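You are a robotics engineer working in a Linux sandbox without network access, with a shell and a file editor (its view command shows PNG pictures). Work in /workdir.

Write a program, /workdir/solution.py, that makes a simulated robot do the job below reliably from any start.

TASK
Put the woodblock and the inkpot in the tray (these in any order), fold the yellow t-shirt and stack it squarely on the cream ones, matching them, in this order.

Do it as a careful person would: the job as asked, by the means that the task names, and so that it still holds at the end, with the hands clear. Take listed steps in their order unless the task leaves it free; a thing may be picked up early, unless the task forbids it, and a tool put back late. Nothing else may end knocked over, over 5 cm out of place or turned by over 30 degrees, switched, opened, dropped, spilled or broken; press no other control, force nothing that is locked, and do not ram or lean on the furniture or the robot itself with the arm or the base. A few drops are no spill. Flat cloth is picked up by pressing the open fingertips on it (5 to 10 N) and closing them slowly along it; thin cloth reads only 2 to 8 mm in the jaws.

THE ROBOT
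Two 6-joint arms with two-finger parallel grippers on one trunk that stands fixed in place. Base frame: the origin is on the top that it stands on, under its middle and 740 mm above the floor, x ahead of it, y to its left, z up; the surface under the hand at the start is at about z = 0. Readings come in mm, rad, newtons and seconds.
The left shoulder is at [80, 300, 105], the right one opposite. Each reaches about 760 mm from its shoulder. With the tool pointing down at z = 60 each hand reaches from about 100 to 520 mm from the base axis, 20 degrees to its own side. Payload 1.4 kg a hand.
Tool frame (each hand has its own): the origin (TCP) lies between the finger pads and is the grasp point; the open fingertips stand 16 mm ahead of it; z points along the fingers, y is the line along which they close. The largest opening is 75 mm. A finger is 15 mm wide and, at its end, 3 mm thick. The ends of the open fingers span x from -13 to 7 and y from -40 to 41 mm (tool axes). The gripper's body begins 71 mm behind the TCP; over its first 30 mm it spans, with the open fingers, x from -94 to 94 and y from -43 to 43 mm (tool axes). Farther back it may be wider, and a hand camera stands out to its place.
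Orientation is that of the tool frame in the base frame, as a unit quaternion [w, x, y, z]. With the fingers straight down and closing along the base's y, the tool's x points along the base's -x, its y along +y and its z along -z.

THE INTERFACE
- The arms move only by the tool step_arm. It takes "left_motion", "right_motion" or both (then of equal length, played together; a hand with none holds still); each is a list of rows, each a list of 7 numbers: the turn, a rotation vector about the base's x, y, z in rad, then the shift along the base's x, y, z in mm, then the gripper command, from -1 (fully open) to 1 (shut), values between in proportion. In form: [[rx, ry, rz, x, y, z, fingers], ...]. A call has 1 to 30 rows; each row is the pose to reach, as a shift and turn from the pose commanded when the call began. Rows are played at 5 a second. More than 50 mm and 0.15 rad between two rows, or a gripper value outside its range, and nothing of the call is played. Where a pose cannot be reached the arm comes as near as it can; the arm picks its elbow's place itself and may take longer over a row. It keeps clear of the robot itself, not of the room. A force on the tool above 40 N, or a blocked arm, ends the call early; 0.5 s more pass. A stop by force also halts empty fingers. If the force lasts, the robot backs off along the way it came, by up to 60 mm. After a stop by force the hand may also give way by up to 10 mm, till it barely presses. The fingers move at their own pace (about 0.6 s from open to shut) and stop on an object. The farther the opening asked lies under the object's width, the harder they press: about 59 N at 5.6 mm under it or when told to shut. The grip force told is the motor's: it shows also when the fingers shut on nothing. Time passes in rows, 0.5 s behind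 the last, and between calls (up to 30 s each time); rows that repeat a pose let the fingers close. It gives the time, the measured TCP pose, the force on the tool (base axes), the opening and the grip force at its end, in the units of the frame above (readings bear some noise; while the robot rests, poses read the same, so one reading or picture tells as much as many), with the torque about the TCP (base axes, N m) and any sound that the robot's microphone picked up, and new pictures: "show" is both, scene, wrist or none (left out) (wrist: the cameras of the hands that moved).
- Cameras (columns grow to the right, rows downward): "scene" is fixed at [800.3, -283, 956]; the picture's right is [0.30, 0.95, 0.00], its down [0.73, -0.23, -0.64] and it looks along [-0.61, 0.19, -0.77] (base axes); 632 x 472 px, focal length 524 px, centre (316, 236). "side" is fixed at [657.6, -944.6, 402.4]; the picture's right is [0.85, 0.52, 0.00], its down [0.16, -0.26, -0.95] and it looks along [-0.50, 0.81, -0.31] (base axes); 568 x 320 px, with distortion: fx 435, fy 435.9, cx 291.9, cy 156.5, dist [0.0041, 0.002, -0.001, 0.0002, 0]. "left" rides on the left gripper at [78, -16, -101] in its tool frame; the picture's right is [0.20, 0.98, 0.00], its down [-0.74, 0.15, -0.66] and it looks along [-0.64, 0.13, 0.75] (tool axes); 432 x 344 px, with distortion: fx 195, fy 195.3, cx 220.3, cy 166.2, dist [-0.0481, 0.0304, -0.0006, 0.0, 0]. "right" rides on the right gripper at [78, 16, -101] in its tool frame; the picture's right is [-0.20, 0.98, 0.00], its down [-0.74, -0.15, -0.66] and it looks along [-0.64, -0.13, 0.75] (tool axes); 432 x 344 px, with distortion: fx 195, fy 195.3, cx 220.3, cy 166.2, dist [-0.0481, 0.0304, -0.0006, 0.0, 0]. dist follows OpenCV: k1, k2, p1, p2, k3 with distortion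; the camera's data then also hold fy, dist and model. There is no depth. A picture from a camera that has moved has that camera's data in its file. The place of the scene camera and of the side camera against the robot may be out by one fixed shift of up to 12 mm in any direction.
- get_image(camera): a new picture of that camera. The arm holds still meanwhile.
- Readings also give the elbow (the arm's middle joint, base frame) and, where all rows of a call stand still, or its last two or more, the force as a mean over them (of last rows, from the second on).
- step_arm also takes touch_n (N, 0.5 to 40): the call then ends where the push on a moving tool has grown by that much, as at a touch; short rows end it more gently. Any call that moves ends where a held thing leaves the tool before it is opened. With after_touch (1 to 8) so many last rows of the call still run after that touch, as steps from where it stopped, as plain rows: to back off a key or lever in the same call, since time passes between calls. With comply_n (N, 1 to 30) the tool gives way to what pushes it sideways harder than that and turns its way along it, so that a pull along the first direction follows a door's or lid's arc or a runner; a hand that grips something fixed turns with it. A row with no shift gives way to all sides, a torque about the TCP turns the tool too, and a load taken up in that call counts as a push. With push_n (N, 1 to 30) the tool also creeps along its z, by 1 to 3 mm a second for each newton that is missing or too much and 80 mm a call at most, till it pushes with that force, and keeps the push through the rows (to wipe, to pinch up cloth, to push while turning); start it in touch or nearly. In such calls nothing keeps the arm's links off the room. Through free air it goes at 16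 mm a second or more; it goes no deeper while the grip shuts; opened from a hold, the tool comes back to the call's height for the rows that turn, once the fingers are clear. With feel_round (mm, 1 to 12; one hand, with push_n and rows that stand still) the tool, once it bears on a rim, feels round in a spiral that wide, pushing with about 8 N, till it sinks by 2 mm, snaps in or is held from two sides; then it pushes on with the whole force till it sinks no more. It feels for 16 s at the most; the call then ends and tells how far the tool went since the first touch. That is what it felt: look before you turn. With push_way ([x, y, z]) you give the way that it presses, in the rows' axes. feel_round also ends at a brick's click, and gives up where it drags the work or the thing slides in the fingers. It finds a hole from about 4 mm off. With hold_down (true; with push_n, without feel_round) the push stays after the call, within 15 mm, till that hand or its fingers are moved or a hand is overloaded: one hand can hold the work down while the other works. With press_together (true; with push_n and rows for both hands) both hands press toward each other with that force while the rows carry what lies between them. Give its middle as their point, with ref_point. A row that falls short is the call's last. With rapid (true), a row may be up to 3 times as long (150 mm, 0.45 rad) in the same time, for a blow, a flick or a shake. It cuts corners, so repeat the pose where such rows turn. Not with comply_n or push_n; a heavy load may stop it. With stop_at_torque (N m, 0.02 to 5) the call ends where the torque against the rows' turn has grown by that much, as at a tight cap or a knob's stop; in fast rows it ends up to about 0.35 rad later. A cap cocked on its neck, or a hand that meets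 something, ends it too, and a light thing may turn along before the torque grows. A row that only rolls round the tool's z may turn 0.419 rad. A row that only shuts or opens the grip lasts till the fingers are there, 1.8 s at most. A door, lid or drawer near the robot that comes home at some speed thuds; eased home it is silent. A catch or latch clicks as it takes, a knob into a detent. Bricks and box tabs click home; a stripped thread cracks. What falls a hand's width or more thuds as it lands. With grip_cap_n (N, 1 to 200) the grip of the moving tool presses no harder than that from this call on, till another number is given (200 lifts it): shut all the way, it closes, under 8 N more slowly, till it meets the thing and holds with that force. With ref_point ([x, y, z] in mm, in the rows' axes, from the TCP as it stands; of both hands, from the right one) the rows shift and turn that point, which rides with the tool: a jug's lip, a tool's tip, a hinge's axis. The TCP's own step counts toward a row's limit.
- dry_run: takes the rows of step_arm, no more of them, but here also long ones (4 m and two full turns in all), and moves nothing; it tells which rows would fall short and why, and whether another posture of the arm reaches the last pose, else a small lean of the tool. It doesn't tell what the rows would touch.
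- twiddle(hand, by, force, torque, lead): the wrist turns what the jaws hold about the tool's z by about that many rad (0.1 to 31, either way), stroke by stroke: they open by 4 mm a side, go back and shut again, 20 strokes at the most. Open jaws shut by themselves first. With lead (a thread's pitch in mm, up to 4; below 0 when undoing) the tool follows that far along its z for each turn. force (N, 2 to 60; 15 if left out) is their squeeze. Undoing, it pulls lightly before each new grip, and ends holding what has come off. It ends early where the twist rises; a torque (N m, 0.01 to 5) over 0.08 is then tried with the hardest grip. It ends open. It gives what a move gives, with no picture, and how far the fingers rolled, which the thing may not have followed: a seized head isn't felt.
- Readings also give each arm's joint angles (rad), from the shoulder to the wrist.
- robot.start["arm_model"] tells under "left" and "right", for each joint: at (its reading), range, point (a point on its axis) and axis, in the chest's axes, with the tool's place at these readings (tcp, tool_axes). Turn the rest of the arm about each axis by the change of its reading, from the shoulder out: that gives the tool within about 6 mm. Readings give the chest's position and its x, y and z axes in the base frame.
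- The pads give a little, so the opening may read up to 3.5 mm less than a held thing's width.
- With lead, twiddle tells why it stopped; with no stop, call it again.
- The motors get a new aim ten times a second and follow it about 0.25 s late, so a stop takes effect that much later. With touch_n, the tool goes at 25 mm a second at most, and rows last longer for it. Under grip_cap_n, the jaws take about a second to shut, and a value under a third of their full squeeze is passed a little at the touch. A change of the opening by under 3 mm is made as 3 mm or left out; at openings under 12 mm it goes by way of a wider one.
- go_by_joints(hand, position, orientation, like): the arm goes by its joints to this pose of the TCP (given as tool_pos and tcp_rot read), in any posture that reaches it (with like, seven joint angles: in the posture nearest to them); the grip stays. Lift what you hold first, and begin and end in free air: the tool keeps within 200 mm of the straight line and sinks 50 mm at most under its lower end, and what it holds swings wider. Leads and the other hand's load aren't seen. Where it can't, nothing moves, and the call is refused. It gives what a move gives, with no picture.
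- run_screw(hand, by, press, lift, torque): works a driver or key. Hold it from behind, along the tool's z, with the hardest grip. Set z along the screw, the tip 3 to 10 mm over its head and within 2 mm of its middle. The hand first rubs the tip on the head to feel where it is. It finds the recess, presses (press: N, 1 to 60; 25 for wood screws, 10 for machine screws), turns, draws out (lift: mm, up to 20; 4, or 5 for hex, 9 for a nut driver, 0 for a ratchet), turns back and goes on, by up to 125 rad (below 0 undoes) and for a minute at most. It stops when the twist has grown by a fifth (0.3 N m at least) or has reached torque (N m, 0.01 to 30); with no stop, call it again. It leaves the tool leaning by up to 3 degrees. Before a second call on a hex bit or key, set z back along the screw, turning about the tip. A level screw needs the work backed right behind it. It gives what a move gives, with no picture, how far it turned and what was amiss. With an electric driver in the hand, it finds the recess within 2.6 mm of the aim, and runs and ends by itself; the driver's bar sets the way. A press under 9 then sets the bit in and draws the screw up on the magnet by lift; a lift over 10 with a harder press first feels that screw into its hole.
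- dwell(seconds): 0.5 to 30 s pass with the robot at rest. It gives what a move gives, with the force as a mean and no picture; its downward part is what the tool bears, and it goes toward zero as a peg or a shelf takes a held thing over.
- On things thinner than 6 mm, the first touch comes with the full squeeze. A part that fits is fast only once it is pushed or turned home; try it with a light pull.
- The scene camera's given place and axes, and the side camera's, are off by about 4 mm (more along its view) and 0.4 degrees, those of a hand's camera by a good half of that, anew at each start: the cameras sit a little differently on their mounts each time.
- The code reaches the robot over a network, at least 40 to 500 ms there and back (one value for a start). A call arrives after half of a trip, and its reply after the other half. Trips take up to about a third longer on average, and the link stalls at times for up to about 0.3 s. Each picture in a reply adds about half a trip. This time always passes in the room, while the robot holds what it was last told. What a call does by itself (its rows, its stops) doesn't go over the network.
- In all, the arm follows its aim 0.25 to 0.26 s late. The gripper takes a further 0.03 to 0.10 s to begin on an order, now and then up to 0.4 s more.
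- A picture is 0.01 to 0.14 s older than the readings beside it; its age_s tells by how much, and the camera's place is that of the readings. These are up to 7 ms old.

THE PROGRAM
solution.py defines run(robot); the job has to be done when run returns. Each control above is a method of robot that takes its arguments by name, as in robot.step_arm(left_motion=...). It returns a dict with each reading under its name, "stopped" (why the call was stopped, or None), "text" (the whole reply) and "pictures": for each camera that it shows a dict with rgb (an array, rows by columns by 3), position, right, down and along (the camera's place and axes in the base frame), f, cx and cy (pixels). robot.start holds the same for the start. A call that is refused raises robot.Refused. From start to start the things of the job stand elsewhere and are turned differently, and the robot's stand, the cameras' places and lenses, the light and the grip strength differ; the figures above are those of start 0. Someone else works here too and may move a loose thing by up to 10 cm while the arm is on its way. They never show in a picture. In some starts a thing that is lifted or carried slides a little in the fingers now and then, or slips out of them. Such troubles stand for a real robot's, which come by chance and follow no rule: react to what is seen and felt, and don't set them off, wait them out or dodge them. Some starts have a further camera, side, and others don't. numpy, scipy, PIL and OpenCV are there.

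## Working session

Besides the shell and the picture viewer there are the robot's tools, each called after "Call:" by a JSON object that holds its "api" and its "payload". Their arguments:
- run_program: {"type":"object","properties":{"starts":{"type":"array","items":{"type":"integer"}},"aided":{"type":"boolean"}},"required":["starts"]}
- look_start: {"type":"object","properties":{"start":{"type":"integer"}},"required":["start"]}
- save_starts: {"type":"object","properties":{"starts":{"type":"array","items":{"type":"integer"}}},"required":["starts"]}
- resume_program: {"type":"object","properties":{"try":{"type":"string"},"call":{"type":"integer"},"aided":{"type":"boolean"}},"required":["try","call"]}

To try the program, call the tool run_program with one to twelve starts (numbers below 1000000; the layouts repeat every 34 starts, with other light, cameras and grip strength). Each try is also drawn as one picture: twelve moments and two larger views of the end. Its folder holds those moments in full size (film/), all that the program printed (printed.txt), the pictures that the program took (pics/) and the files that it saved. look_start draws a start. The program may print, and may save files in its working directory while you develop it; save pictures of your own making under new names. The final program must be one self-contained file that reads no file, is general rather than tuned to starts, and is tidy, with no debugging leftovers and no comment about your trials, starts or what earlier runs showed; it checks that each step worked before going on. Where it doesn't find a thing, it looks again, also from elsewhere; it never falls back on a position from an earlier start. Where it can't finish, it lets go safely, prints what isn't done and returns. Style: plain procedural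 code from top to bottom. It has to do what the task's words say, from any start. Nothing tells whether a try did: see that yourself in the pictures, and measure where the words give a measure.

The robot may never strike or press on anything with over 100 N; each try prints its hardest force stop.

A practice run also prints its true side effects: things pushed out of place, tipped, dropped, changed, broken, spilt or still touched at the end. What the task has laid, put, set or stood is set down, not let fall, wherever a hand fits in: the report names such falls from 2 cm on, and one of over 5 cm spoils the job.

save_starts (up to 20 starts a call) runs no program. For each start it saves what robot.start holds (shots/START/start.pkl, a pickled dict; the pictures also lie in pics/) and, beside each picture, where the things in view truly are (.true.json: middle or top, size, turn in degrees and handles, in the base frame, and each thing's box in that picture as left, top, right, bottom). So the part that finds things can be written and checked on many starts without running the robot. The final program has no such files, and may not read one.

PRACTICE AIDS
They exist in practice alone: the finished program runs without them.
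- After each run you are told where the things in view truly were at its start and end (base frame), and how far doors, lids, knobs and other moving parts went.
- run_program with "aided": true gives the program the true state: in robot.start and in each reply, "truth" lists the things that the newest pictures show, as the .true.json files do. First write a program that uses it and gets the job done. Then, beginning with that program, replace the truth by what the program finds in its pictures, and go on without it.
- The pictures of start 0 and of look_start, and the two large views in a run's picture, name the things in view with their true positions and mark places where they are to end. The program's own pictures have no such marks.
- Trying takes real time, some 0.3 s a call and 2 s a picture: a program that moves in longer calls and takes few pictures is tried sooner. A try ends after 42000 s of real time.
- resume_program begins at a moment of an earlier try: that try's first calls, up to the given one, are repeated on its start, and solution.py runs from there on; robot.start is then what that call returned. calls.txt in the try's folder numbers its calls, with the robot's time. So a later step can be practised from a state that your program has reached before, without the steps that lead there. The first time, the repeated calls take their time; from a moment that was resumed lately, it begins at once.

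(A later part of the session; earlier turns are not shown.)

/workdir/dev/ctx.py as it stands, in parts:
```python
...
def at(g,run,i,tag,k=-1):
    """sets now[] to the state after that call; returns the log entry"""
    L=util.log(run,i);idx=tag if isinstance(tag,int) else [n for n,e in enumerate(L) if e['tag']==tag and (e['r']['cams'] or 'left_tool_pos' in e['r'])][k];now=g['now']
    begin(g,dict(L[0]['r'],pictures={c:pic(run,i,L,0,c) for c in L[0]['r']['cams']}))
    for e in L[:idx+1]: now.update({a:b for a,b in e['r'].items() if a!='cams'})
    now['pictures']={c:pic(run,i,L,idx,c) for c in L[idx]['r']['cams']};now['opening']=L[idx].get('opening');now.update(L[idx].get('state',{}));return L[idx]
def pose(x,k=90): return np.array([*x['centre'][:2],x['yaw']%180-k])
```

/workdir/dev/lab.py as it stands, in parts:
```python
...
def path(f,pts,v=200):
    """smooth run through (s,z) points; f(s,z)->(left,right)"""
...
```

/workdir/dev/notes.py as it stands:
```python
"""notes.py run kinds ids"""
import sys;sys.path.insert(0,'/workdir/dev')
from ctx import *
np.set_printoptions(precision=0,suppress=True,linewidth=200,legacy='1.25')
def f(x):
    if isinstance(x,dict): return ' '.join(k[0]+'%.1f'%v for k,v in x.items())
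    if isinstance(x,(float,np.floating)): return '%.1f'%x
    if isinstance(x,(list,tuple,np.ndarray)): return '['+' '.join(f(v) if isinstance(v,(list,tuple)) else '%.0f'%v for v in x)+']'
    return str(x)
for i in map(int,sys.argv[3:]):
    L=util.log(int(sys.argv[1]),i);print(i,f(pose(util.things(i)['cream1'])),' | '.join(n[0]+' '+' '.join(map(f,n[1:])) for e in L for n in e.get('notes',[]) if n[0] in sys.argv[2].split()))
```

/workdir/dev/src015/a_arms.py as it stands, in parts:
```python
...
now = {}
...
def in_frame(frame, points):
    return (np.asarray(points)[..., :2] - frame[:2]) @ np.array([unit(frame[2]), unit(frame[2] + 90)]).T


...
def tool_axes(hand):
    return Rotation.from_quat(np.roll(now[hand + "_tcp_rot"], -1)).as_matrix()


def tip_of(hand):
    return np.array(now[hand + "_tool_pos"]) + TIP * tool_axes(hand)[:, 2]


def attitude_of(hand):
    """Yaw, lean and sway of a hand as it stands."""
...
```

```bash
cd /workdir; cat dev/t22.py; python3 dev/t22.py 15 238 239 242 246 250 251 261 267 269 2>&1 | cut -c1-260; python3 dev/notes.py 15 "variant held lengths" 238 239 242 245 246 250 251 261 267 269
```

```text
"""halving by numbers: t22.py run ids"""
import sys;sys.path.insert(0,'/workdir/dev')
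from ctx import *
g=prog();globals().update({k:v for k,v in g.items() if k not in('run',)})
np.set_printoptions(precision=0,suppress=True,linewidth=220)
run=int(sys.argv[1])
for i in map(int,sys.argv[2:]):
    L=util.log(run,i);N={x[0]:x for e in L for x in e.get('notes',[])};side=N['target'][3];T=N['target'][1]
    print(i,'side',side,'target',T)
    f=[m for m in range(len(L)) if L[m]['tag']=='halve.carry' and 'left_tool_pos' in L[m]['r']];f=f+[min(m for m in range(f[-1],len(L)) if 'scene' in L[m]['r']['cams'])]
    for m in f:
        at(g,run,i,m);y=util.yel(L[m])
        s='   '.join('%s %s z%.0f %s'%(h[0],in_frame(T,tip_of(h)),tip_of(h)[2]-48,np.array(attitude_of(h))-[T[2],0,0]) for h in HANDS) if m!=f[-1] else ''
        if y and 'scene' in L[m]['r']['cams']: s+='  neck %s %.0f  hem %s'%(in_frame(T,y['neck']),y['neck'][2]-48,np.c_[in_frame(T,y['own_corners']),np.array(y['own_corners'])[:,2]-48][:2].ravel())
        print('    ',s)
238 side 1 target [235.  -1.  -2.]
     l [  3. 143.] z425 [-104.    9.   71.]   r [ -40. -101.] z442 [-53.   6.  73.]  neck [-58.  24.] 402  hem [ 51. -80.  73.  68. 207. 144.]
     l [269. 105.] z196 [-103.   -4.   42.]   r [ 252. -124.] z184 [-55.  19.  31.]  neck [228.  -9.] 125  hem [ 95. -44. -20. 235. 163. -46.]
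     l [ 59. 109.] z27 [-104.   -0.    0.]   r [  65. -127.] z26 [-53.   0.   0.]
       neck [30.  0.] 3  hem [ 95. -44. -20. 232. 160. -46.]
       neck [30.  0.] 3  hem [ 95. -44. -20. 232. 160. -46.]
239 side 1 target [253.  92. -18.]
     l [  6. 131.] z434 [-112.   -4.   68.]   r [ -42. -101.] z435 [110.  58. -55.]  neck [-43.  26.] 446  hem [ 23. -43.  70.  43. 101.  42.]
     l [268. 109.] z188 [-113.  -16.   40.]   r [ 251. -128.] z183 [106.   1. -35.]  neck [233.   7.] 160  hem [ 73. -62. -16.  47. 130.   1.]
     l [ 59. 110.] z33 [-112.    4.    1.]   r [  67. -124.] z31 [107.  10.  -0.]
       neck [14.  4.] 4  hem [ 71. -62. -16.  47. 130.   0.]
       neck [14.  4.] 4  hem [ 71. -62. -16.  47. 130.   0.]
242 side 1 target [288. -32.   0.]
     l [  4. 161.] z426 [-110.   -4.   72.]   r [-28. -83.] z440 [-63.  33.  72.]  neck [-40.  63.] 401  hem [ -27. -131.   87.   28.  153.   50.]
     l [265. 113.] z191 [-111.  -10.   45.]   r [ 247. -131.] z182 [-61.  26.  34.]  neck [228.  11.] 146  hem [ 50. -76. -46.  89. 153. -40.]
     l [ 60. 112.] z28 [-111.    5.    1.]   r [  69. -129.] z29 [-61.   0.   2.]
       neck [24.  4.] 1  hem [ 43. -74. -46.  89. 153. -40.]
       neck [24.  4.] 1  hem [ 43. -74. -46.  89. 153. -40.]
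246 side 1 target [314. 147.   2.]
     l [  4. 148.] z440 [ 63.  30. -68.]   r [-38. -69.] z436 [112.  29. -73.]  neck [-44.  52.] 436  hem [ 55. -29.  57.  34. 182.  56.]
     l [269. 102.] z186 [ 63.  20. -45.]   r [ 247. -118.] z190 [112. -10. -60.]  neck [234.   4.] 148  hem [ 71. -70. -46.  71. 148. -40.]
     l [57. 98.] z33 [63.  0. -1.]   r [  67. -114.] z29 [113.  30.  -1.]
       neck [15. -5.] 4  hem [ 71. -70. -46.  71. 148. -40.]
       neck [15. -5.] 4  hem [ 71. -70. -46.  71. 148. -40.]
250 side 1 target [242. -25.   3.]
     l [ 11. 132.] z428 [-106.   14.   72.]   r [-42. -89.] z452 [-62.   7.  75.]  neck [-46.  31.] 407  hem [ 57. -69.  95.  67.  88.  49.]
     l [266. 102.] z194 [-106.   -4.   41.]   r [ 251. -121.] z175 [-61.  22.  34.]  neck [229.   3.] 131  hem [ 74. -93. -46.  94. 113.   1.]
     l [ 60. 104.] z28 [-106.    5.    0.]   r [  67. -121.] z25 [-62.  -0.  -0.]
       neck [15.  3.] 3  hem [ 74. -93. -46.  95. 111.   1.]
       neck [15.  3.] 3  hem [ 74. -93. -46.  95. 111.   1.]
251 side 1 target [251.  26.   0.]
     l [  5. 153.] z422 [-106.    7.   71.]   r [-41. -71.] z436 [-57.  15.  73.]  neck [-35.  40.] 412  hem [  19. -115.   63.   32.  117.   45.]
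     l [267. 104.] z188 [-109.  -11.   40.]   r [ 255. -117.] z185 [-57.  20.  36.]  neck [241. -11.] 165  hem [ 72. -78. -46.  77. 132.  -6.]
     l [ 61. 102.] z33 [-108.    0.    2.]   r [  67. -117.] z32 [-57.  -0.   1.]
       neck [ 19. -18.] 2  hem [ 71. -78. -46.  77. 133.  -6.]
       neck [ 19. -18.] 2  hem [ 71. -78. -46.  77. 133.  -6.]
261 side 1 target [285. -10.  -6.]
     l [  6. 154.] z430 [-106.   -5.   72.]   r [-39. -74.] z439 [-57.  20.  74.]  neck [-49.  48.] 419  hem [ 43. -55.  72.  34. 118.  49.]
     l [268. 104.] z191 [-107.  -10.   50.]   r [ 252. -120.] z190 [-58.  20.  35.]  neck [230.  -1.] 168  hem [ 52. -60. -34.  80. 137. -36.]
     l [ 56. 105.] z31 [-107.    5.    1.]   r [  65. -122.] z24 [-57.  -0.   0.]
       neck [13. -5.] 3  hem [ 52. -59. -34.  80. 137. -37.]
       neck [13. -5.] 3  hem [ 52. -59. -34.  80. 137. -37.]
267 side 1 target [351.  72.   2.]
     l [  6. 158.] z430 [-107.   -6.   67.]   r [-37. -85.] z437 [-59.  50.  69.]  neck [-35.  38.] 390  hem [  11. -129.   77.   32.  129.   43.]
     l [266. 107.] z191 [-109.  -10.   50.]   r [ 247. -126.] z188 [-60.  30.  50.]  neck [231.  -7.] 141  hem [ 80. -74. -46.  63. 145. -36.]
     l [ 60. 111.] z33 [-108.   -1.    1.]   r [  66. -124.] z27 [-59. -10.   0.]
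       neck [ 10. -11.] 4  hem [ 80. -74. -46.  63. 144. -37.]
       neck [ 10. -11.] 4  hem [ 80. -74. -46.  63. 144. -37.]
269 side 1 target [250.  13.  22.]
     l [ 48. 151.] z432 [-102.   34.   71.]   r [-37. -70.] z440 [-57.  19.  69.]  neck [-16.  39.] 424  hem [  44. -113.   45.  114.  122.   45.]
     l [270. 103.] z191 [-102.   -0.   36.]   r [ 250. -117.] z186 [-56.  30.  40.]  neck [235. -14.] 162  hem [ 46. -73. -40.  75. 145. -46.]
     l [ 57. 100.] z28 [-102.    5.    1.]   r [  67. -120.] z25 [-56.   5.   0.]
       neck [ 21. -18.] 5  hem [ 45. -72. -39.  75. 147. -46.]
       neck [ 21. -18.] 5  hem [ 45. -72. -39.  75. 147. -46.]
238 [359 42 -2] variant [25 45] | held r3.4 | held l0.0 r2.3 | held l2.5 | lengths [260 264 262 264 264] [236 -3 -3] | held l5.7 | held r5.7
239 [431 231 -18] variant [25 0] | held r2.8 | held l2.1 r2.1 | lengths [160 216 216 222 224] [230 21 -18] | held l7.7 | held r0.0 | held r6.3
242 [412 34 -2] variant [45 45] | held r2.4 | held l2.1 r2.2 | lengths [248 238 240 244 248] [289 -32 -0] | held l5.2 | held r2.7 | held r3.3 | held r5.5
245 [394 28 -1] variant [25 45] | held r2.0 | held l1.6 r2.5 | lengths [240 248 238 236 226] [268 -7 0] | held l7.2 | held r4.5
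246 [453 308 0] variant [45 0] | held r2.3 | held l2.1 r2.3 | lengths [218 224 222 224 226] [289 -22 5] | held l6.1 | held r6.1
250 [366 27 2] variant [25 0] | held r2.2 | held l2.8 r2.2 | lengths [236 240 232 232 230] [243 -24 3] | held l6.8 | held r7.2
251 [382 62 -1] variant [45 0] | held r2.4 | held l2.4 r2.4 | lengths [202 220 226 228 228] [251 26 -1] | held l6.6 | held r0.0 | held r6.6
261 [433 110 -8] variant [45 0] | held r2.3 | held l2.3 r2.7 | lengths [212 218 222 224 224] [288 -10 -7] | held l8.2 | held r6.6
267 [463 376 3] variant [45 45] | held r2.2 | held l2.2 r2.4 | lengths [192 216 228 230 230] [326 -70 -0] | held l4.4 | held r6.6
269 [356 91 21] variant [45 45] | held r2.8 | held l2.0 r2.2 | lengths [218 218 218 220 222] [252 13 21] | held l7.6 | held r6.7
```

```bash
cd /workdir; C=5 W=400 python3 dev/t18.py 15 take_shoulders.hover:left:0,take_shoulders.pinch:left:0,take_shoulders.pinch:left:1,take_shoulders.pinch:left:2,take_shoulders.pinch:left:3 238 245 239 246 250
```

```text
(no output)
```

View /workdir/pics/m.png

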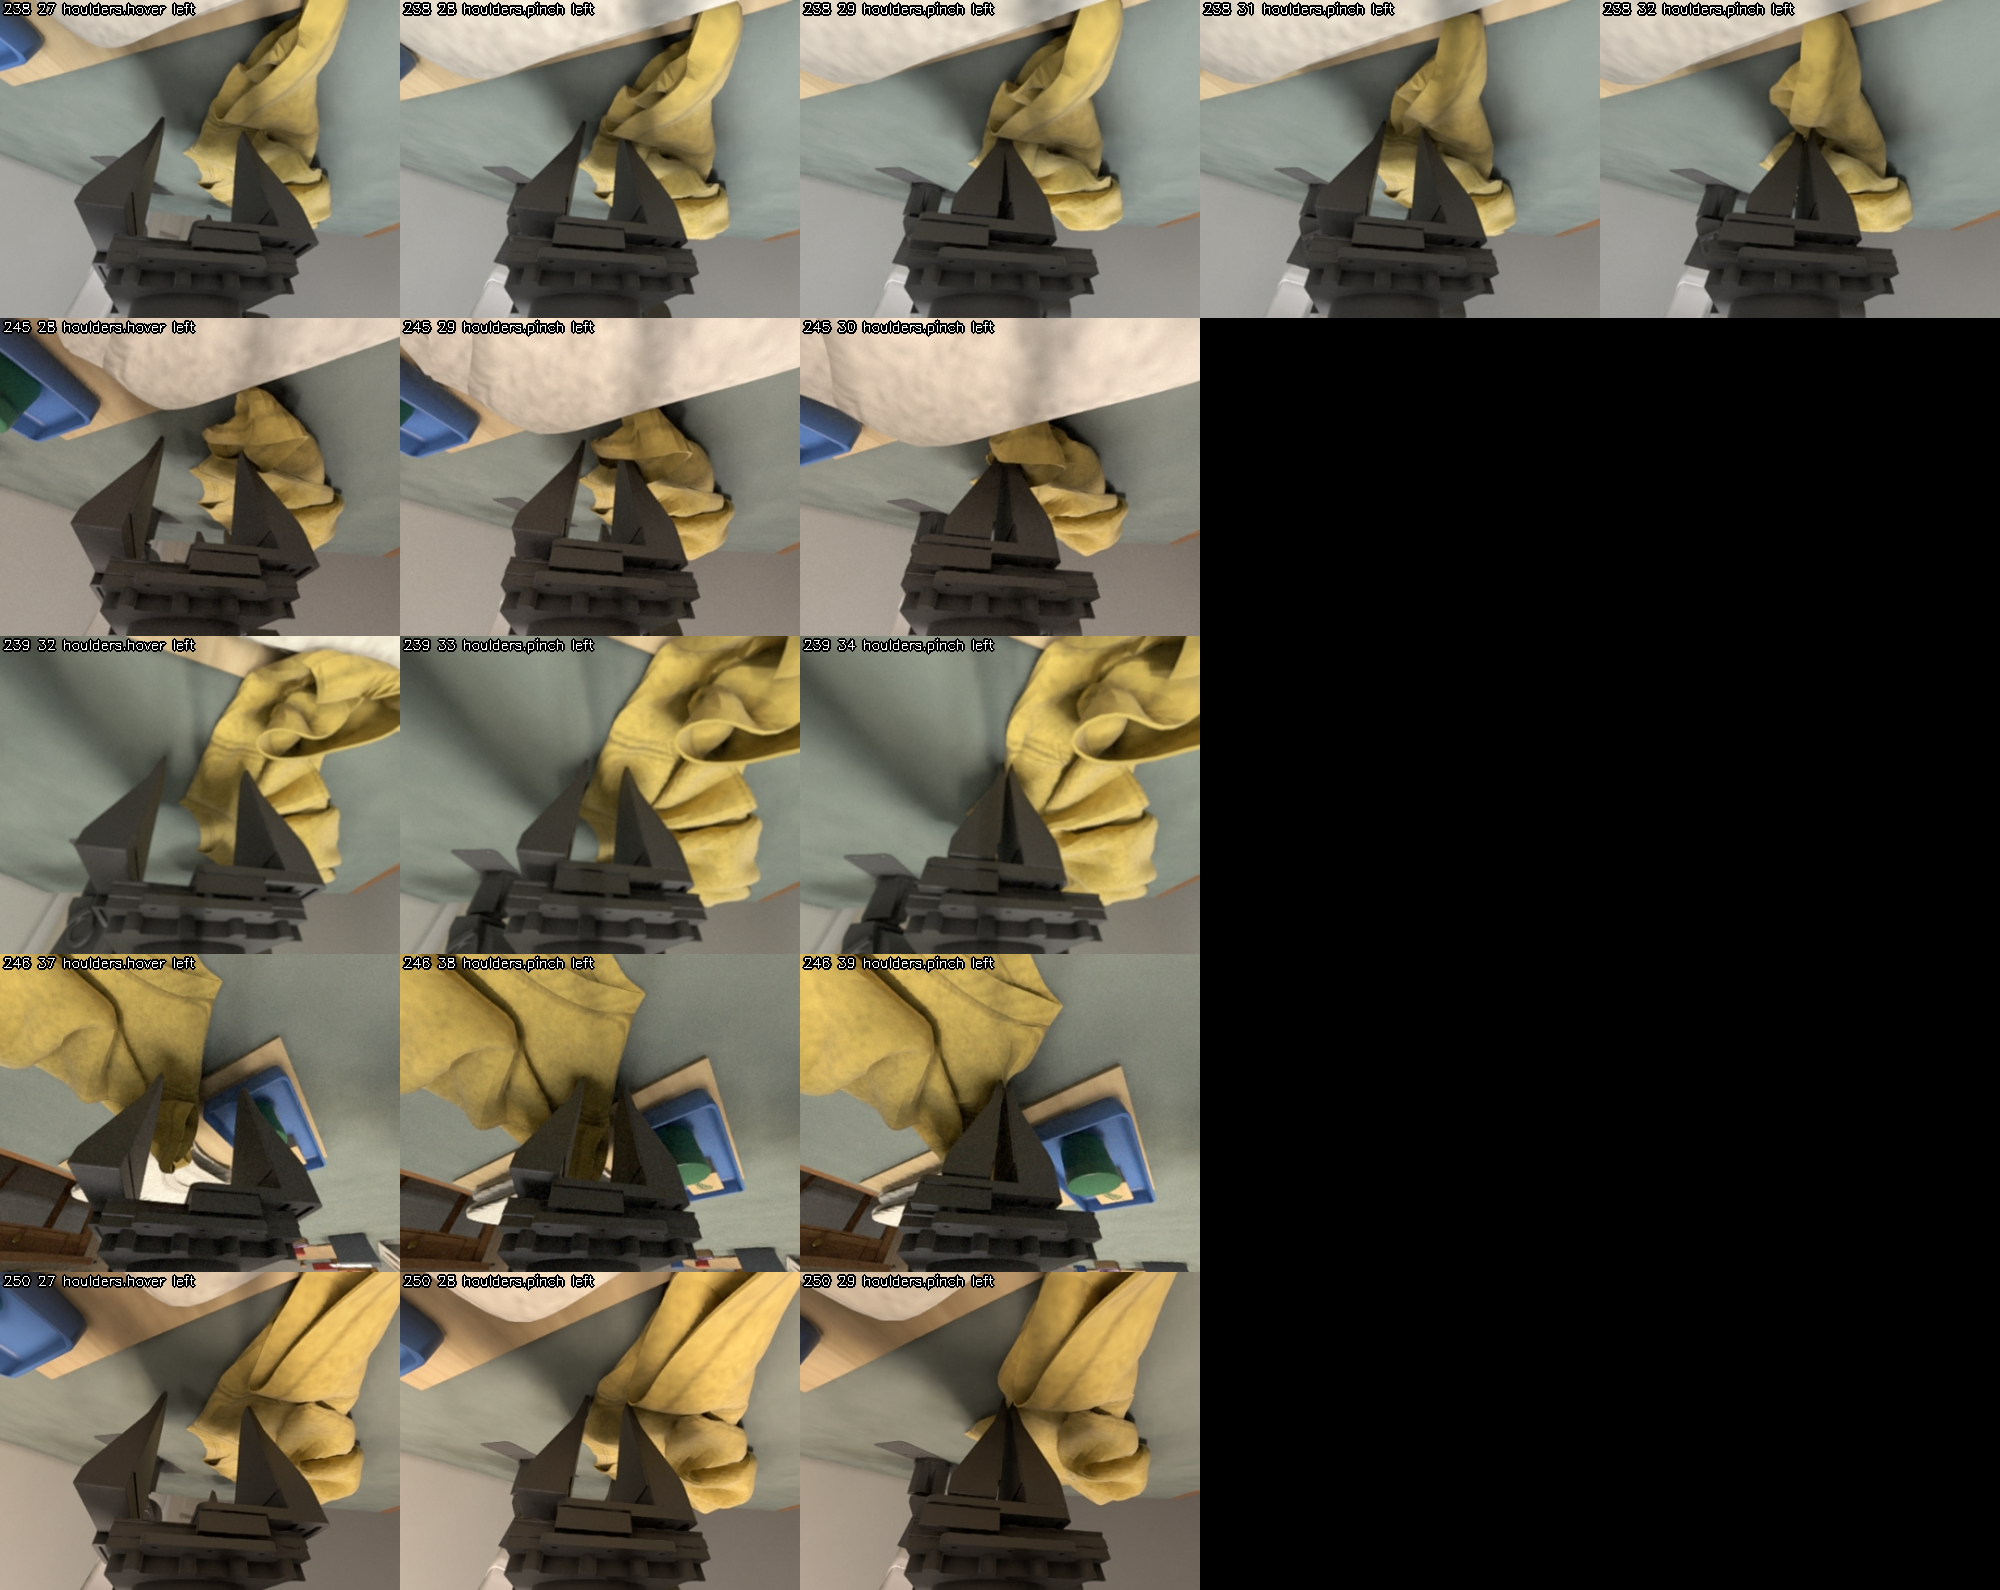

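```bash
cd /workdir; cat > dev/t32.py <<'E'
"""left shoulder pinches: lean, tip height, room between the hand's body and the pile"""
import sys;sys.path.insert(0,'/workdir/dev')
sys.argv.insert(1,'0')
from t9 import *
for spec in sys.argv[2:]:
  run,ids=spec.split(':');run=int(run)
  for i in map(int,ids.split(',')):
    L=util.log(run,i)
    for m,e in enumerate(L):
        if e['tag']=='take_shoulders.pinch' and e['args'].get('push_n') and 'left_motion' in e['args']:
            T=pose([x for q in L[:m+1] for x in q['r'].get('truth') or [] if x['name'].startswith('folded') and x['centre'][2]>30][-1])
            at(g,run,i,m-1);z0=tip_of('left')[2];t0=now['time_s'];at(g,run,i,m);t=tip_of('left');A=tool_axes('left');b=t+A@[94,0,-87];c=t+A@[78,-16,-117]
            print(run,i,m,'att',np.array(attitude_of('left')),'tip',in_frame(T,t),'z %.0f>%.0f'%(z0,t[2]),'cam',in_frame(T,c),'%.0f'%(c[2]-t[2]),'body',in_frame(T,b),'%.0f'%(b[2]-t[2]),'w %.1f'%now['left_grip_width'],'dt %.1f'%(now['time_s']-t0),np.array(now['left_moment'])*100)
E
python3 dev/t32.py 15:238,245,239,242,246,250,251,261,267,269 12:204,207,210,221,226,215,217,205,212,214,223,233 14:$(ls -d runs/014_* | sed 's/.*start//' | paste -sd,)
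```

```text
15 238 29 att [-125.   27.    3.] tip [ -68. -206.] z 15>14 cam [-20. -92.] 69 body [  -5. -100.] 36 w 0.0 dt 11.6 [5. 1. 3.]
15 238 32 att [-125.   25.    3.] tip [ -56. -207.] z 15>14 cam [ -8. -94.] 71 body [   8. -102.] 38 w 2.5 dt 2.2 [2. 2. 2.]
15 245 30 att [-131.   22.    3.] tip [ -78. -167.] z 17>10 cam [-21. -63.] 79 body [ -5. -72.] 46 w 1.6 dt 7.5 [ 3.  1. -2.]
15 239 34 att [-107.    5.    2.] tip [ -68. -196.] z 10>6 cam [ -91. -109.] 109 body [-75. -95.] 78 w 2.1 dt 3.5 [ 5. -3. -1.]
15 242 40 att [-117.   21.    3.] tip [-159. -178.] z 6>4 cam [-127.  -66.] 80 body [-109.  -70.] 47 w 2.1 dt 7.0 [ 6. -3.  2.]
15 246 39 att [46. -1. -2.] tip [-169. -141.] z 8>4 cam [-215. -203.] 119 body [-237. -204.] 88 w 2.1 dt 7.6 [-1. -2.  5.]
15 250 29 att [-125.   26.    3.] tip [-107. -198.] z 17>16 cam [-50. -89.] 69 body [-35. -98.] 36 w 2.8 dt 7.3 [9. 1. 2.]
15 251 33 att [-115.   28.    4.] tip [-109. -258.] z 12>6 cam [ -79. -136.] 65 body [ -62. -143.] 32 w 2.4 dt 7.6 [ 6. -3.  2.]
15 261 40 att [-119.   17.    3.] tip [-134. -195.] z 11>8 cam [-112.  -87.] 89 body [-94. -87.] 56 w 2.3 dt 7.8 [4. 0. 6.]
15 267 34 att [-106.    6.    2.] tip [-210. -155.] z 9>7 cam [-201.  -64.] 108 body [-181.  -57.] 77 w 2.2 dt 7.5 [2. 0. 3.]
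15 269 30 att [-125.   27.    3.] tip [-140. -221.] z 11>9 cam [ -50. -135.] 68 body [ -40. -149.] 35 w 2.0 dt 3.8 [-1. -6. -2.]
12 204 27 att [-123.   27.    3.] tip [ -88. -213.] z 17>16 cam [-43. -98.] 68 body [ -27. -106.] 35 w 1.9 dt 3.1 [9. 4. 1.]
12 207 27 att [-109.   22.    2.] tip [-146. -192.] z 13>12 cam [-144.  -75.] 79 body [-127.  -74.] 46 w 3.2 dt 7.4 [ 4. -5.  0.]
12 210 32 att [-132.   21.    4.] tip [ -39. -127.] z 18>6 cam [  0. -17.] 80 body [ 18. -22.] 47 w 2.5 dt 5.0 [ 1. -5. -2.]
12 221 27 att [-128.   26.    3.] tip [ -73. -152.] z 17>7 cam [-10. -46.] 70 body [  5. -56.] 36 w 1.8 dt 3.3 [ 6. -1. -2.]
12 226 27 att [-131.   21.    4.] tip [ -59. -153.] z 13>6 cam [-29. -40.] 80 body [-11. -44.] 47 w 2.4 dt 7.5 [ 3. -1. -1.]
12 215 34 att [-126.   11.    2.] tip [-197. -228.] z 6>4 cam [-138. -147.] 100 body [-119. -153.] 68 w 2.0 dt 7.3 [ 2. -1.  1.]
12 217 29 att [-117.   27.    3.] tip [-113. -244.] z 12>6 cam [ -79. -124.] 68 body [ -62. -131.] 35 w 2.2 dt 7.0 [ 3. -4. -2.]
12 205 34 att [53. -1. -2.] tip [ -69. -257.] z 12>6 cam [ -86. -332.] 119 body [-106. -342.] 89 w 1.9 dt 3.4 [ 5. -5.  1.]
12 212 34 att [42. -1. -1.] tip [-184. -104.] z 29>20 cam [-231. -165.] 119 body [-254. -165.] 89 w 1.6 dt 3.6 [15. -2. -4.]
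12 214 34 att [-111.   11.    2.] tip [-208. -112.] z 10>2 cam [-166.  -19.] 99 body [-146.  -22.] 67 w 2.3 dt 12.2 [-5.  1. -4.]
12 223 27 att [52. -1. -1.] tip [-109. -272.] z 16>4 cam [-139. -343.] 119 body [-161. -348.] 89 w 2.0 dt 7.3 [ 0. -3.  3.]
12 233 34 att [-111.    6.    2.] tip [-189. -189.] z 12>7 cam [-174. -100.] 108 body [-153.  -94.] 77 w 2.7 dt 7.0 [ 1. -3. -2.]
14 0 13 att [-120.   21.    2.] tip [ -81. -215.] z 15>14 cam [ -45. -104.] 80 body [ -28. -108.] 47 w 2.2 dt 7.5 [ 6. -2. -3.]
14 12 13 att [-126.   11.    3.] tip [ -79. -161.] z 13>12 cam [-36. -70.] 100 body [-15. -73.] 68 w 2.9 dt 3.5 [3. 0. 5.]
14 14 13 att [-127.   10.    2.] tip [ -36. -171.] z 12>8 cam [-14. -73.] 100 body [  6. -71.] 68 w 2.3 dt 3.7 [ 4.  1. -4.]
14 16 13 att [-120.   16.    1.] tip [ -80. -109.] z 11>7 cam [-50.  -4.] 90 body [-32.  -4.] 57 w 2.0 dt 7.5 [ 1.  1. -2.]
14 17 13 att [-129.   15.   -0.] tip [ -50. -124.] z 11>9 cam [  4. -32.] 93 body [ 21. -36.] 60 w 2.0 dt 3.4 [9. 7. 3.]
14 2 13 att [-129.   21.    2.] tip [-122. -185.] z 11>10 cam [-64. -84.] 81 body [-48. -91.] 48 w 2.2 dt 3.0 [4. 0. 4.]
14 22 13 att [-129.    5.    2.] tip [ -83. -115.] z 9>3 cam [-65. -28.] 110 body [-44. -22.] 79 w 0.0 dt 7.3 [3. 2. 1.]
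14 22 16 att [-129.    6.    2.] tip [ -76. -123.] z 10>3 cam [-57. -33.] 108 body [-36. -29.] 77 w 2.7 dt 2.8 [-1. -1.  5.]
14 25 13 att [-115.   17.    2.] tip [-157. -138.] z 13>7 cam [-119.  -35.] 89 body [-100.  -38.] 56 w 2.3 dt 8.8 [ 7. -2.  2.]
14 3 13 att [-109.   17.    2.] tip [-134. -161.] z 15>11 cam [-134.  -51.] 89 body [-116.  -47.] 56 w 2.7 dt 6.9 [ 7. -2. -1.]
14 4 13 att [-119.    5.    2.] tip [-136. -141.] z 6>1 cam [-113.  -53.] 109 body [-92. -49.] 78 w 3.4 dt 3.2 [ 2. -3.  2.]
14 6 13 att [-134.   21.    2.] tip [ -33. -120.] z 16>7 cam [ 12. -13.] 81 body [ 29. -18.] 47 w 1.9 dt 2.6 [ 1. -4.  0.]
14 7 13 att [-122.   16.    2.] tip [ -88. -173.] z 15>10 cam [-49. -71.] 91 body [-31. -74.] 58 w 2.4 dt 2.8 [9. 2. 4.]
```

```bash
cd /workdir; C=4 W=480 python3 dev/t18.py 15 take_shoulders.pinch:left:0:140:80:140:120,take_shoulders.pinch:left:1:140:80:140:120,take_shoulders.let_go:left:0:140:80:140:120,take_shoulders.pinch:left:2:140:80:140:120 238 245 250; cp pics/m.png pics/m1.png; C=4 W=480 python3 dev/t18.py 12 take_shoulders.pinch:left:0:140:80:140:120,take_shoulders.pinch:left:1:140:80:140:120,take_shoulders.pinch:left:0,take_shoulders.pinch:left:1 204; python3 -c "
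import cv2,numpy as np
cv2.imwrite('pics/m.png',np.vstack([cv2.imread('pics/m1.png'),cv2.imread('pics/m.png')]))"; python3 - <<'E'
import sys;sys.path.insert(0,'/workdir/dev');import util
for i,m in((238,29),(238,32),(245,30),(250,29)): print(util.log(15,i)[m]['r']['text'][:700],'\n')
E
```

```text
time_s: 73.5
left_tool_pos: [287.3, -155.0, 27.8]
left_tcp_rot: [0.132, 0.862, 0.452, -0.191]
left_force: [0.1, 0.5, 9.1]
left_mean force: [0.28, -0.34, 8.0]
left_moment: [0.05, 0.01, 0.03]
left_grip_width: 0.0
left_gripper_force: 32.5
left_joint angles: [1.054, 0.819, 0.0, 1.065, 0.991, 1.18, -1.07]
left_elbow: [165.0, 115.2, 284.9]
right_tool_pos: [221.1, -381.6, 15.9]
right_tcp_rot: [0.006, 0.6, 0.8, 0.011]
right_force: [0.2, -0.5, 8.4]
right_mean force: [-0.16, -0.26, 8.37]
right_moment: [-0.03, -0.06, -0.02]
right_grip_width: 2.3
right_gripper_force: 54.0
right_joint angles: [-0.637, -0.14, 0.0, 2.403, 0.864, 1.548, 0.651]
right_elbow: [47.0, -289.9, 365.9]
left joints allow a turn abou 

time_s: 78.6
left_tool_pos: [299.5, -156.4, 28.5]
left_tcp_rot: [0.124, 0.863, 0.453, -0.183]
left_force: [0.7, -0.4, 7.2]
left_mean force: [1.07, -0.26, 6.7]
left_moment: [0.02, 0.02, 0.02]
left_grip_width: 2.5
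left_gripper_force: 59.6
left_joint angles: [1.038, 0.88, 0.0, 0.949, 1.068, 1.194, -1.089]
left_elbow: [173.0, 107.9, 273.1]
right_tool_pos: [221.7, -381.1, 16.0]
right_tcp_rot: [0.001, 0.603, 0.798, 0.005]
right_force: [-0.6, 0.0, 9.8]
right_mean force: [-0.9, -0.25, 9.05]
right_moment: [-0.01, -0.03, 0.02]
right_grip_width: 2.3
right_gripper_force: 54.2
right_joint angles: [-0.625, -0.129, 0.0, 2.395, 0.874, 1.562, 0.67]
right_elbow: [48.9, -292.0, 367.0]
left joints allow a turn  

time_s: 90.5
left_tool_pos: [316.5, -132.1, 24.8]
left_tcp_rot: [0.106, 0.892, 0.411, -0.159]
left_force: [0.9, -0.6, 8.4]
left_mean force: [0.37, -0.46, 6.77]
left_moment: [0.03, 0.01, -0.02]
left_grip_width: 1.6
left_gripper_force: 41.9
left_joint angles: [1.002, 0.867, 0.0, 0.976, 1.126, 1.227, -1.246]
left_elbow: [179.2, 114.0, 276.0]
right_tool_pos: [222.2, -336.8, 16.9]
right_tcp_rot: [-0.033, 0.674, 0.737, 0.042]
right_force: [0.3, -1.7, 8.4]
right_mean force: [-0.21, -1.21, 7.74]
right_moment: [-0.06, 0.03, 0.04]
right_grip_width: 2.5
right_gripper_force: 44.1
right_joint angles: [-0.538, -0.192, 0.0, 2.466, 0.915, 1.475, 0.941]
right_elbow: [33.9, -283.9, 363.9]
left joints allow a  

time_s: 67.8
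left_tool_pos: [269.3, -168.3, 30.4]
left_tcp_rot: [0.127, 0.865, 0.446, -0.192]
left_force: [-0.6, -0.2, 6.3]
left_mean force: [0.45, -0.98, 7.77]
left_moment: [0.09, 0.01, 0.02]
left_grip_width: 2.8
left_gripper_force: 54.7
left_joint angles: [1.098, 0.841, 0.0, 1.014, 1.016, 1.187, -1.04]
left_elbow: [158.9, 107.3, 281.1]
right_tool_pos: [202.5, -382.9, 18.9]
right_tcp_rot: [0.005, 0.644, 0.765, 0.009]
right_force: [-0.5, -1.0, 8.9]
right_mean force: [-0.64, -0.3, 8.34]
right_moment: [-0.03, -0.01, 0.0]
right_grip_width: 2.2
right_gripper_force: 50.5
right_joint angles: [-0.714, -0.215, 0.0, 2.45, 0.895, 1.553, 0.686]
right_elbow: [33.0, -276.0, 363.1]
left joints allow a tur 
```

View /workdir/pics/m.png

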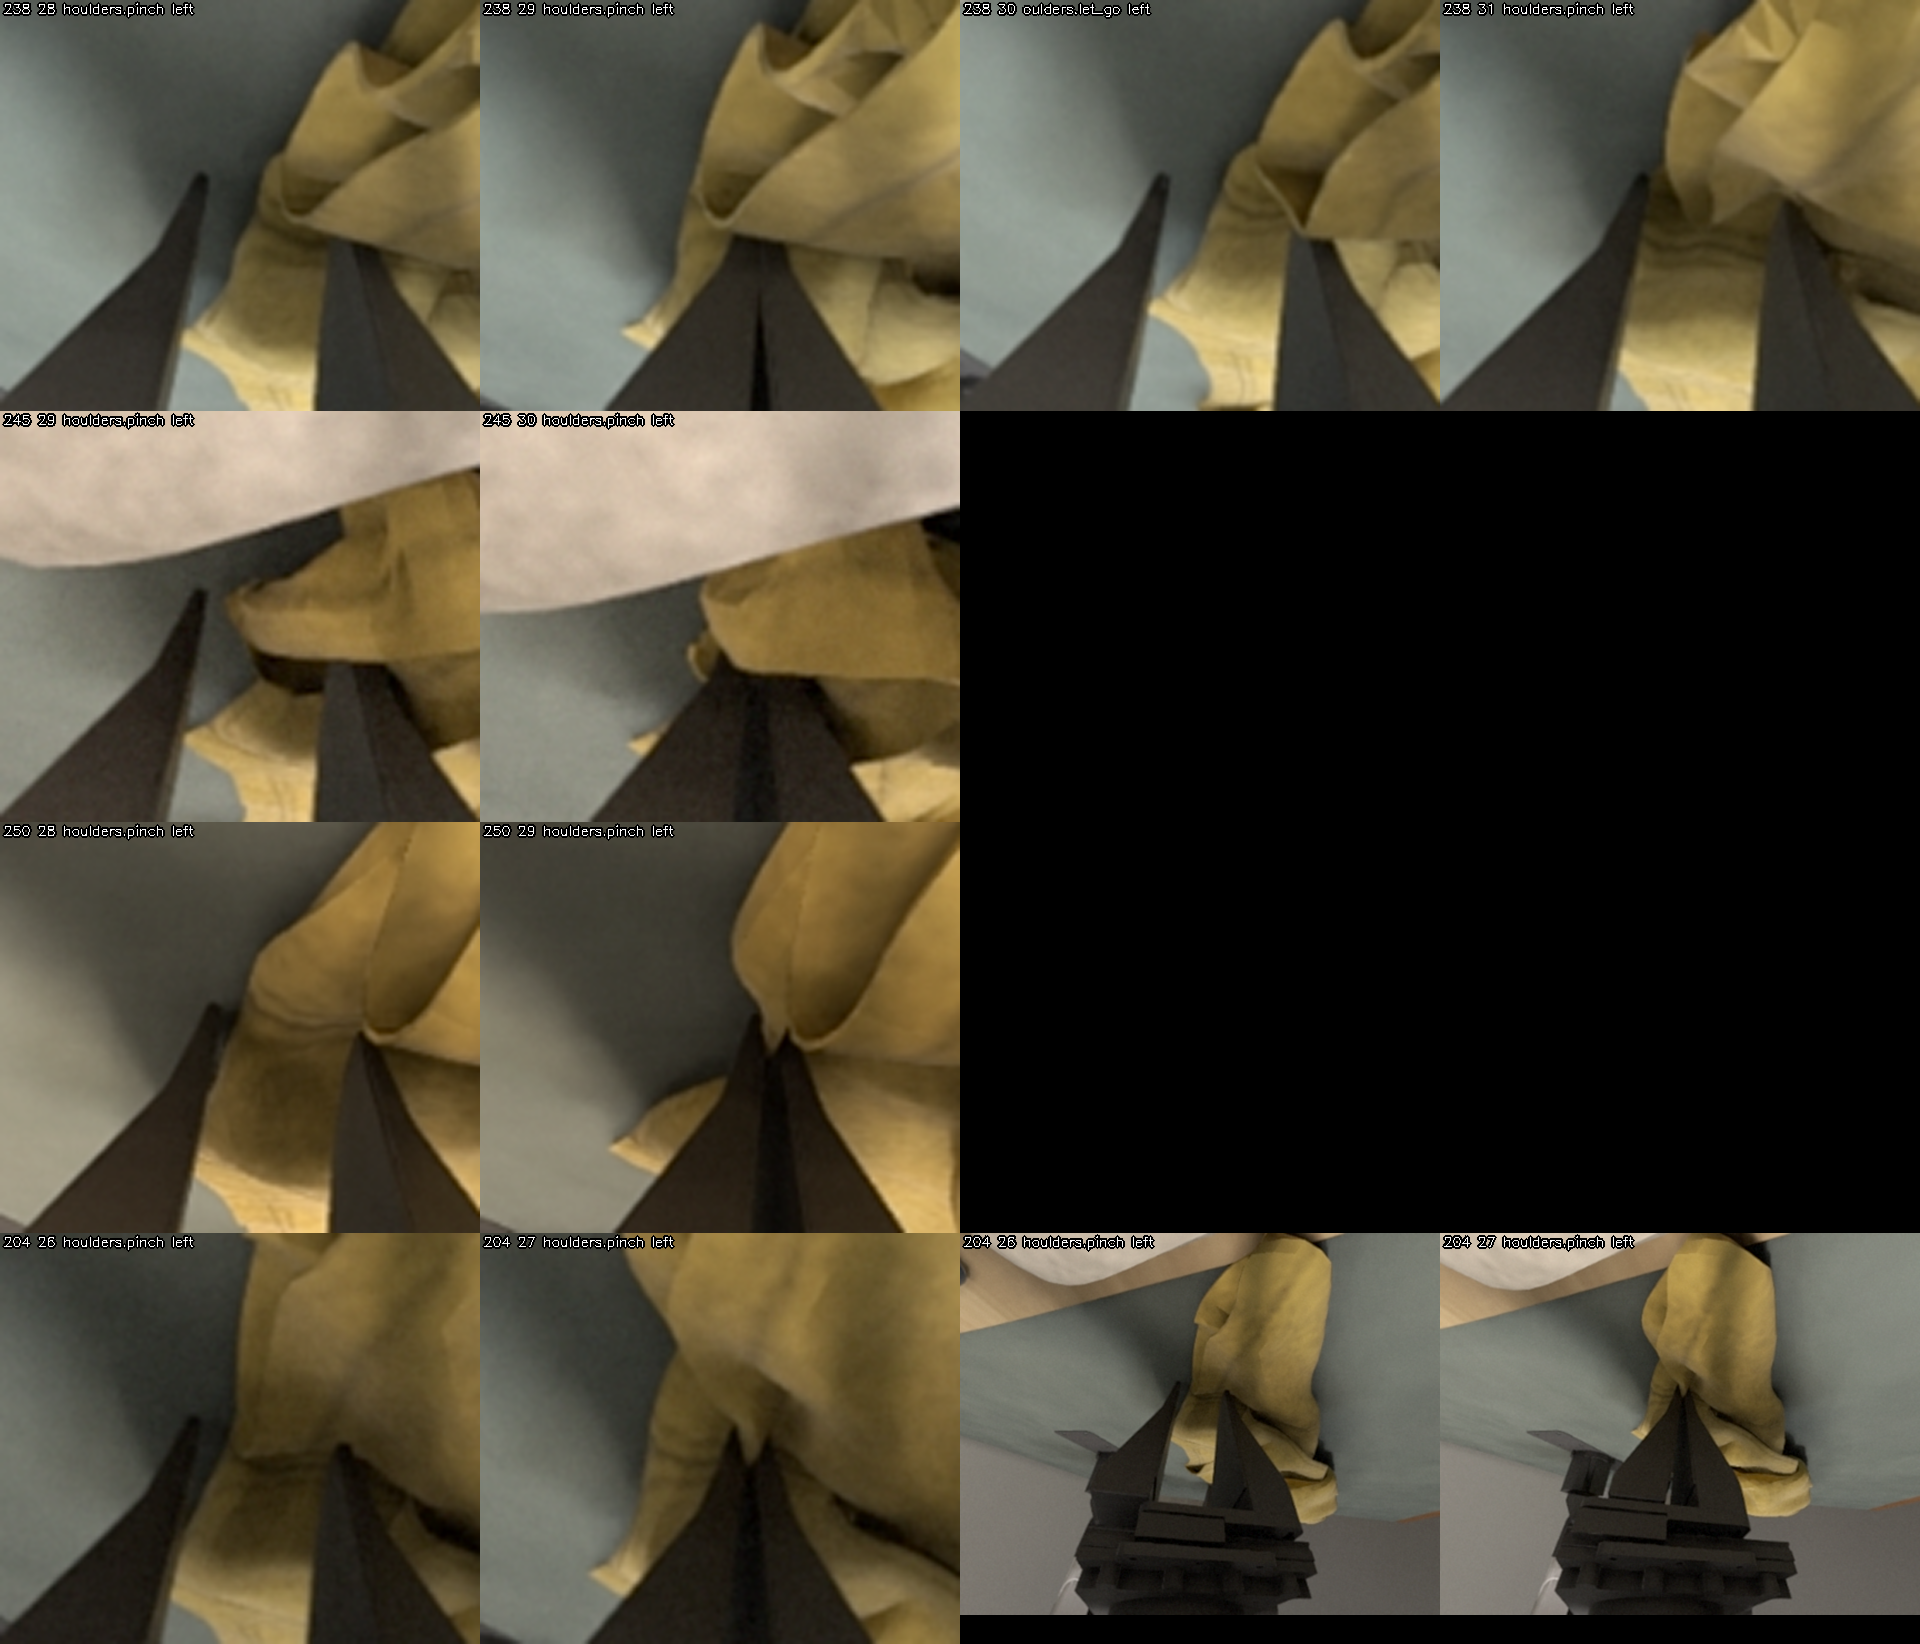

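```bash
cd /workdir; grep -n "SHOULDERS, \|HOLD\b\|^P = " dev/src0*/e_shirt.py | head -20; cat dev/p13.py dev/p14.py; python3 dev/t22.py 12 207 210 221 226 | grep -v "^     l" | uniq; python3 dev/notes.py 12 "lengths" 207 210 221 226;  python3 dev/notes.py 14 "variant held lengths" 0 2 3 4 6 7 12 14 16 17 22 25
```

```text
dev/src011/e_shirt.py:6:SHOULDERS, INSET, FOLD_LINE = {"left": 114.0, "right": -128.0}, 5.0, 95.0
dev/src012/e_shirt.py:6:SHOULDERS, INSET, FOLD_LINE = {"left": 114.0, "right": -128.0}, 5.0, 95.0
dev/src014/e_shirt.py:6:SHOULDERS, INSET, FOLD_LINE = {"left": 128.0, "right": -128.0}, 5.0, 95.0
dev/src014/e_shirt.py:13:P = dict(back=25, top=190, mid=134, late=45, **LAY)
dev/src015/e_shirt.py:6:SHOULDERS, INSET, FOLD_LINE = {"left": 111.0, "right": -128.0}, 5.0, 95.0
dev/src015/e_shirt.py:11:P = dict(late=45, aside=25, swing=0)


VARIANT={0:1,2:1,3:2,4:2,5:2,6:3,7:3,12:4,14:4,15:5,16:5,17:5}
def goal_of(cuff,pile):
    outward = max(270 - cuff[0], 0)
    goal = np.array([320 + outward / 4, max(min(placed(pile, -63, -155)[1], max(cuff[1] + 310, -60)), cuff[1] + 240, -80)])
    return outward,goal
def take(hand,point,heading,yaw,opening=34,radius=32,wish=0):
    leans = hover({hand: point}, {hand: [(yaw, 0)]}, 0, opening, wish)
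    closer = end_of(shirt_map(look(hand), 3), heading, radius, point)
    point = point if closer is None else closer
    pinch({hand: point}, 0, leans, opening, (1.5, 9), 8, {hand: [-8 * unit(heading)] * 2})
    return point
def drag(cuff,goal,outward,pile,yaws=None,top=134,back=(0,-40)):
    on_pile = in_frame(pile, goal)[1] > -150
    first = cuff + 60 * unit(95 if cuff[0] > 230 or cuff[1] > -300 else 50)
    second = (335 + 0.7 * outward, max(first[1] + 30, goal[1] - 150))
    end = (*goal, 16 + PILE_TOP * on_pile);y0=here('right')[3];y1=y0 if yaws is None else yaws
    leans = best_grips({"right": grip_options("right", end, [(y1, 0)])})[2]
    ym=min(y1,radial('right',first)+112)
    carry({"right": [(*cuff, top,y0), (*first, top,ym), (*second, 134,min(y1,radial('right',second)+112)), (*(goal + [outward / 5+back[0], back[1]]), 128,y1), end],
           "left": [here("left"), here("left"), (290, max(goal[1] + 280, 220), 170, 0)]}, 250, leans=leans,show='scene')
    let_go(["right"], 40)
def main(robot):
    now.update(robot.start, robot=robot, scene=robot.start["pictures"]["scene"], opening=dict.fromkeys(HANDS, 75.0))
    now["table"] = {name: table_hues(robot.start["pictures"][name]) for name in ("scene", *HANDS)}
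    now["scene shift"] = np.zeros(3)
    glimpse = find("tray", look("scene"))
    tray, pile = survey(60 if glimpse is None else glimpse[1])
    V=VARIANT[layout()];say('variant',V)
    F=find_cuff(pile);shirt=shirt_map(now['overview'],3);R=end_of(shirt,185,32,F+50*unit(220));say('corners',F,R)
    outward,goal=goal_of(F,pile);yaw=min(40, radial("right", F) + 105)
    if V==1:
        R=take('right',R,185,yaw);drag(R,goal+[40,0],outward,pile,back=(-60,-40))
    if V==2:
        R=take('right',R,185,yaw);e=F+75*unit(55)
        carry({'right':[(*R,50),(*(F+20*unit(130)),90),(*e,50),(*e,14)]},200,leans={'right':0},show='scene');let_go(['right'],40)
        F2=end_of(see_shirt((*F,0),200,200,3),165,32,F);say('F2',F2)
        F2=take('right',F2,165,yaw);drag(F2,goal,outward,pile)
    if V==3:
        h=heading_of(F-R);M=(F+R)/2
        leans = hover({'right': M}, {'right': [(h-90, 0)]}, 0, 60, 25);sh=shirt_map(look('right'), 3)
        a,b=end_of(sh,h+50,32,F),end_of(sh,h+130,32,R);M=(a+b)/2+2*unit(h+90);say('M',a,b)
        pinch({'right': M}, 0, leans, 56, (1.5, 12), 8, {'right': [-8 * unit(h+90)] * 2})
        drag(M,goal,outward,pile,yaws=h+90,top=150)
    if V==4:
        F=take('right',F,108,yaw-25);drag(F,goal,outward,pile,yaws=radial('right',goal)+110,top=190)
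    if V==5:
        F=take('right',F,108,yaw);g=np.array([goal[0],min(F[1]+240,placed(pile,-63,-155)[1])]);drag(F,g,outward,pile)
        R=end_of(see_shirt((*g,0),200,200,3),150,28,g+[-45,-25]);say('R2',R,g)
        R=take('right',R,150,40,radius=28);e=np.array([g[0]+75,goal[1]-10]);z=14+PILE_TOP*(in_frame(pile,e)[1]>-140)
        carry({'right':[(*R,50),(g[0]+10,g[1]-5,100),(*e,z+50),(*e,z)]},200,show='scene');let_go(['right'],40)
    place=np.array([*(goal - [120, 200]), -12])
    shirt = see_shirt((*placed(place, 70, 0), place[2]), 240, 460, 4);side_look()
    misfit, collar = find_collar(shirt, place, np.array([60, 60, 35]), 128, 12);say('collar',misfit,collar,place)
    p,inward=shoulder_point(collar,125)
    hover({'left':p},{'left':yaws_for('left',p,inward,25)},50,60)


#        back top mid hold path
VARIANT={0:(25,190,134,128,LAY),2:(45,190,134,128,DRAG),3:(25,190,170,140,LAY),4:(45,190,170,140,DRAG),6:(25,215,150,118,LAY),7:(45,215,150,118,DRAG),
         12:(45,190,134,140,LAY),14:(25,190,134,128,DRAG),16:(45,190,170,128,LAY),17:(25,190,170,140,DRAG),22:(45,215,150,128,LAY),25:(25,215,150,128,DRAG)}
def main(robot):
    now.update(robot.start, robot=robot, scene=robot.start["pictures"]["scene"], opening=dict.fromkeys(HANDS, 75.0))
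    now["table"] = {name: table_hues(robot.start["pictures"][name]) for name in ("scene", *HANDS)}
    now["scene shift"] = np.zeros(3)
    glimpse = find("tray", look("scene"))
    tray, pile = survey(60 if glimpse is None else glimpse[1])
    V=VARIANT[layout()];P.update(back=V[0],top=V[1],mid=V[2],**V[4]);SHOULDERS.update(left=V[3],right=-V[3]);note('variant',V[:4]+('D' if V[4] is DRAG else 'L',))
    side=1;pile = pile + sight_pile(pile, side);target = halved_place(pile, side);note("target", target, PILE_TOP, side)
    drag_out(pile);take_shoulders(target);halve(target,side)
    collar, z = now["collar"]
    shirt = see_shirt((*placed(collar, LENGTH / 2, 0), collar[2]), 280, 360, z + 10);side_look()
    note("lengths", [300 - edge_along(shirt, placed(collar, 300, side * across), collar[2] + 180, 160) for across in (-90,-45,0, 45, 90)], collar)
    p=placed(collar,*side_places(LENGTH,1)['right']);hover({'right':p},{'right':yaws_for('right',p,collar[2]+90,15)},z,JAWS,18)
207 side 1 target [306. -40.  -8.]
       neck [18.  1.] 8  hem [  61. -111.  -46.   47.   81.    1.]
210 side 1 target [223. -39. -11.]
       neck [17. -9.] 4  hem [  87. -113.  -47.   49.  126.    3.]
221 side 1 target [230. -50.   3.]
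       neck [16.  5.] 5  hem [ 101. -140.  -46.   22.   81.    1.]
226 side 1 target [249. -29. -14.]
       neck [14.  3.] 5  hem [ 108. -142.  -47.   19.  108.  -10.]
207 [430 -12 -9] lengths [204 196 192] [311 -40 -11]
210 [362 -27 -12] lengths [210 208 204] [225 -38 -12]
221 [353 -2 2] lengths [214 206 202] [231 -49 2]
226 [389 -15 -15] lengths [208 200 198] [249 -28 -15]Traceback (most recent call last):
  File "/workdir/dev/notes.py", line 11, in <module>
    L=util.log(int(sys.argv[1]),i);print(i,f(pose(util.things(i)['cream1'])),' | '.join(n[0]+' '+' '.join(map(f,n[1:])) for e in L for n in e.get('notes',[]) if n[0] in sys.argv[2].split()))
                                                                             ~~~~~~~~~~^^^^^^^^^^^^^^^^^^^^^^^^^^^^^^^^^^^^^^^^^^^^^^^^^^^^^^^^^^^^^^^^^^^^^^^^^^^^^^^^^^^^^^^^^^^^^^^^^^^^^^
  File "/workdir/dev/notes.py", line 11, in <genexpr>
    L=util.log(int(sys.argv[1]),i);print(i,f(pose(util.things(i)['cream1'])),' | '.join(n[0]+' '+' '.join(map(f,n[1:])) for e in L for n in e.get('notes',[]) if n[0] in sys.argv[2].split()))
                                                                                                 ~~~~~~~~^^^^^^^^^^^^^^
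  File "/workdir/dev/notes.py", line 8, in f
    if isinstance(x,(list,tuple,np.ndarray)): return '['+' '.join(f(v) if isinstance(v,(list,tuple)) else '%.0f'%v for v in x)+']'
                                                         ~~~~~~~~^^^^^^^^^^^^^^^^^^^^^^^^^^^^^^^^^^^^^^^^^^^^^^^^^^^^^^^^^^^^^
  File "/workdir/dev/notes.py", line 8, in <genexpr>
    if isinstance(x,(list,tuple,np.ndarray)): return '['+' '.join(f(v) if isinstance(v,(list,tuple)) else '%.0f'%v for v in x)+']'
                                                                                                          ~~~~~~^~
TypeError: must be real number, not str
```

```bash
cd /workdir; C=6 W=330 python3 dev/t18.py 14 take_shoulders.pinch:left:0:110:30:220:180 0 2 3 4 6 7 12 14 16 17 22 25; cp pics/m.png pics/m1.png; C=6 W=330 python3 dev/t18.py 15 take_shoulders.pinch:left:0:110:30:220:180 238 245 242 267 269 246 239 250 251 261 248 257; python3 -c "
import cv2,numpy as np
cv2.imwrite('pics/m.png',np.vstack([cv2.imread('pics/m1.png'),cv2.imread('pics/m.png')]))"
```

```text
(no output)
```

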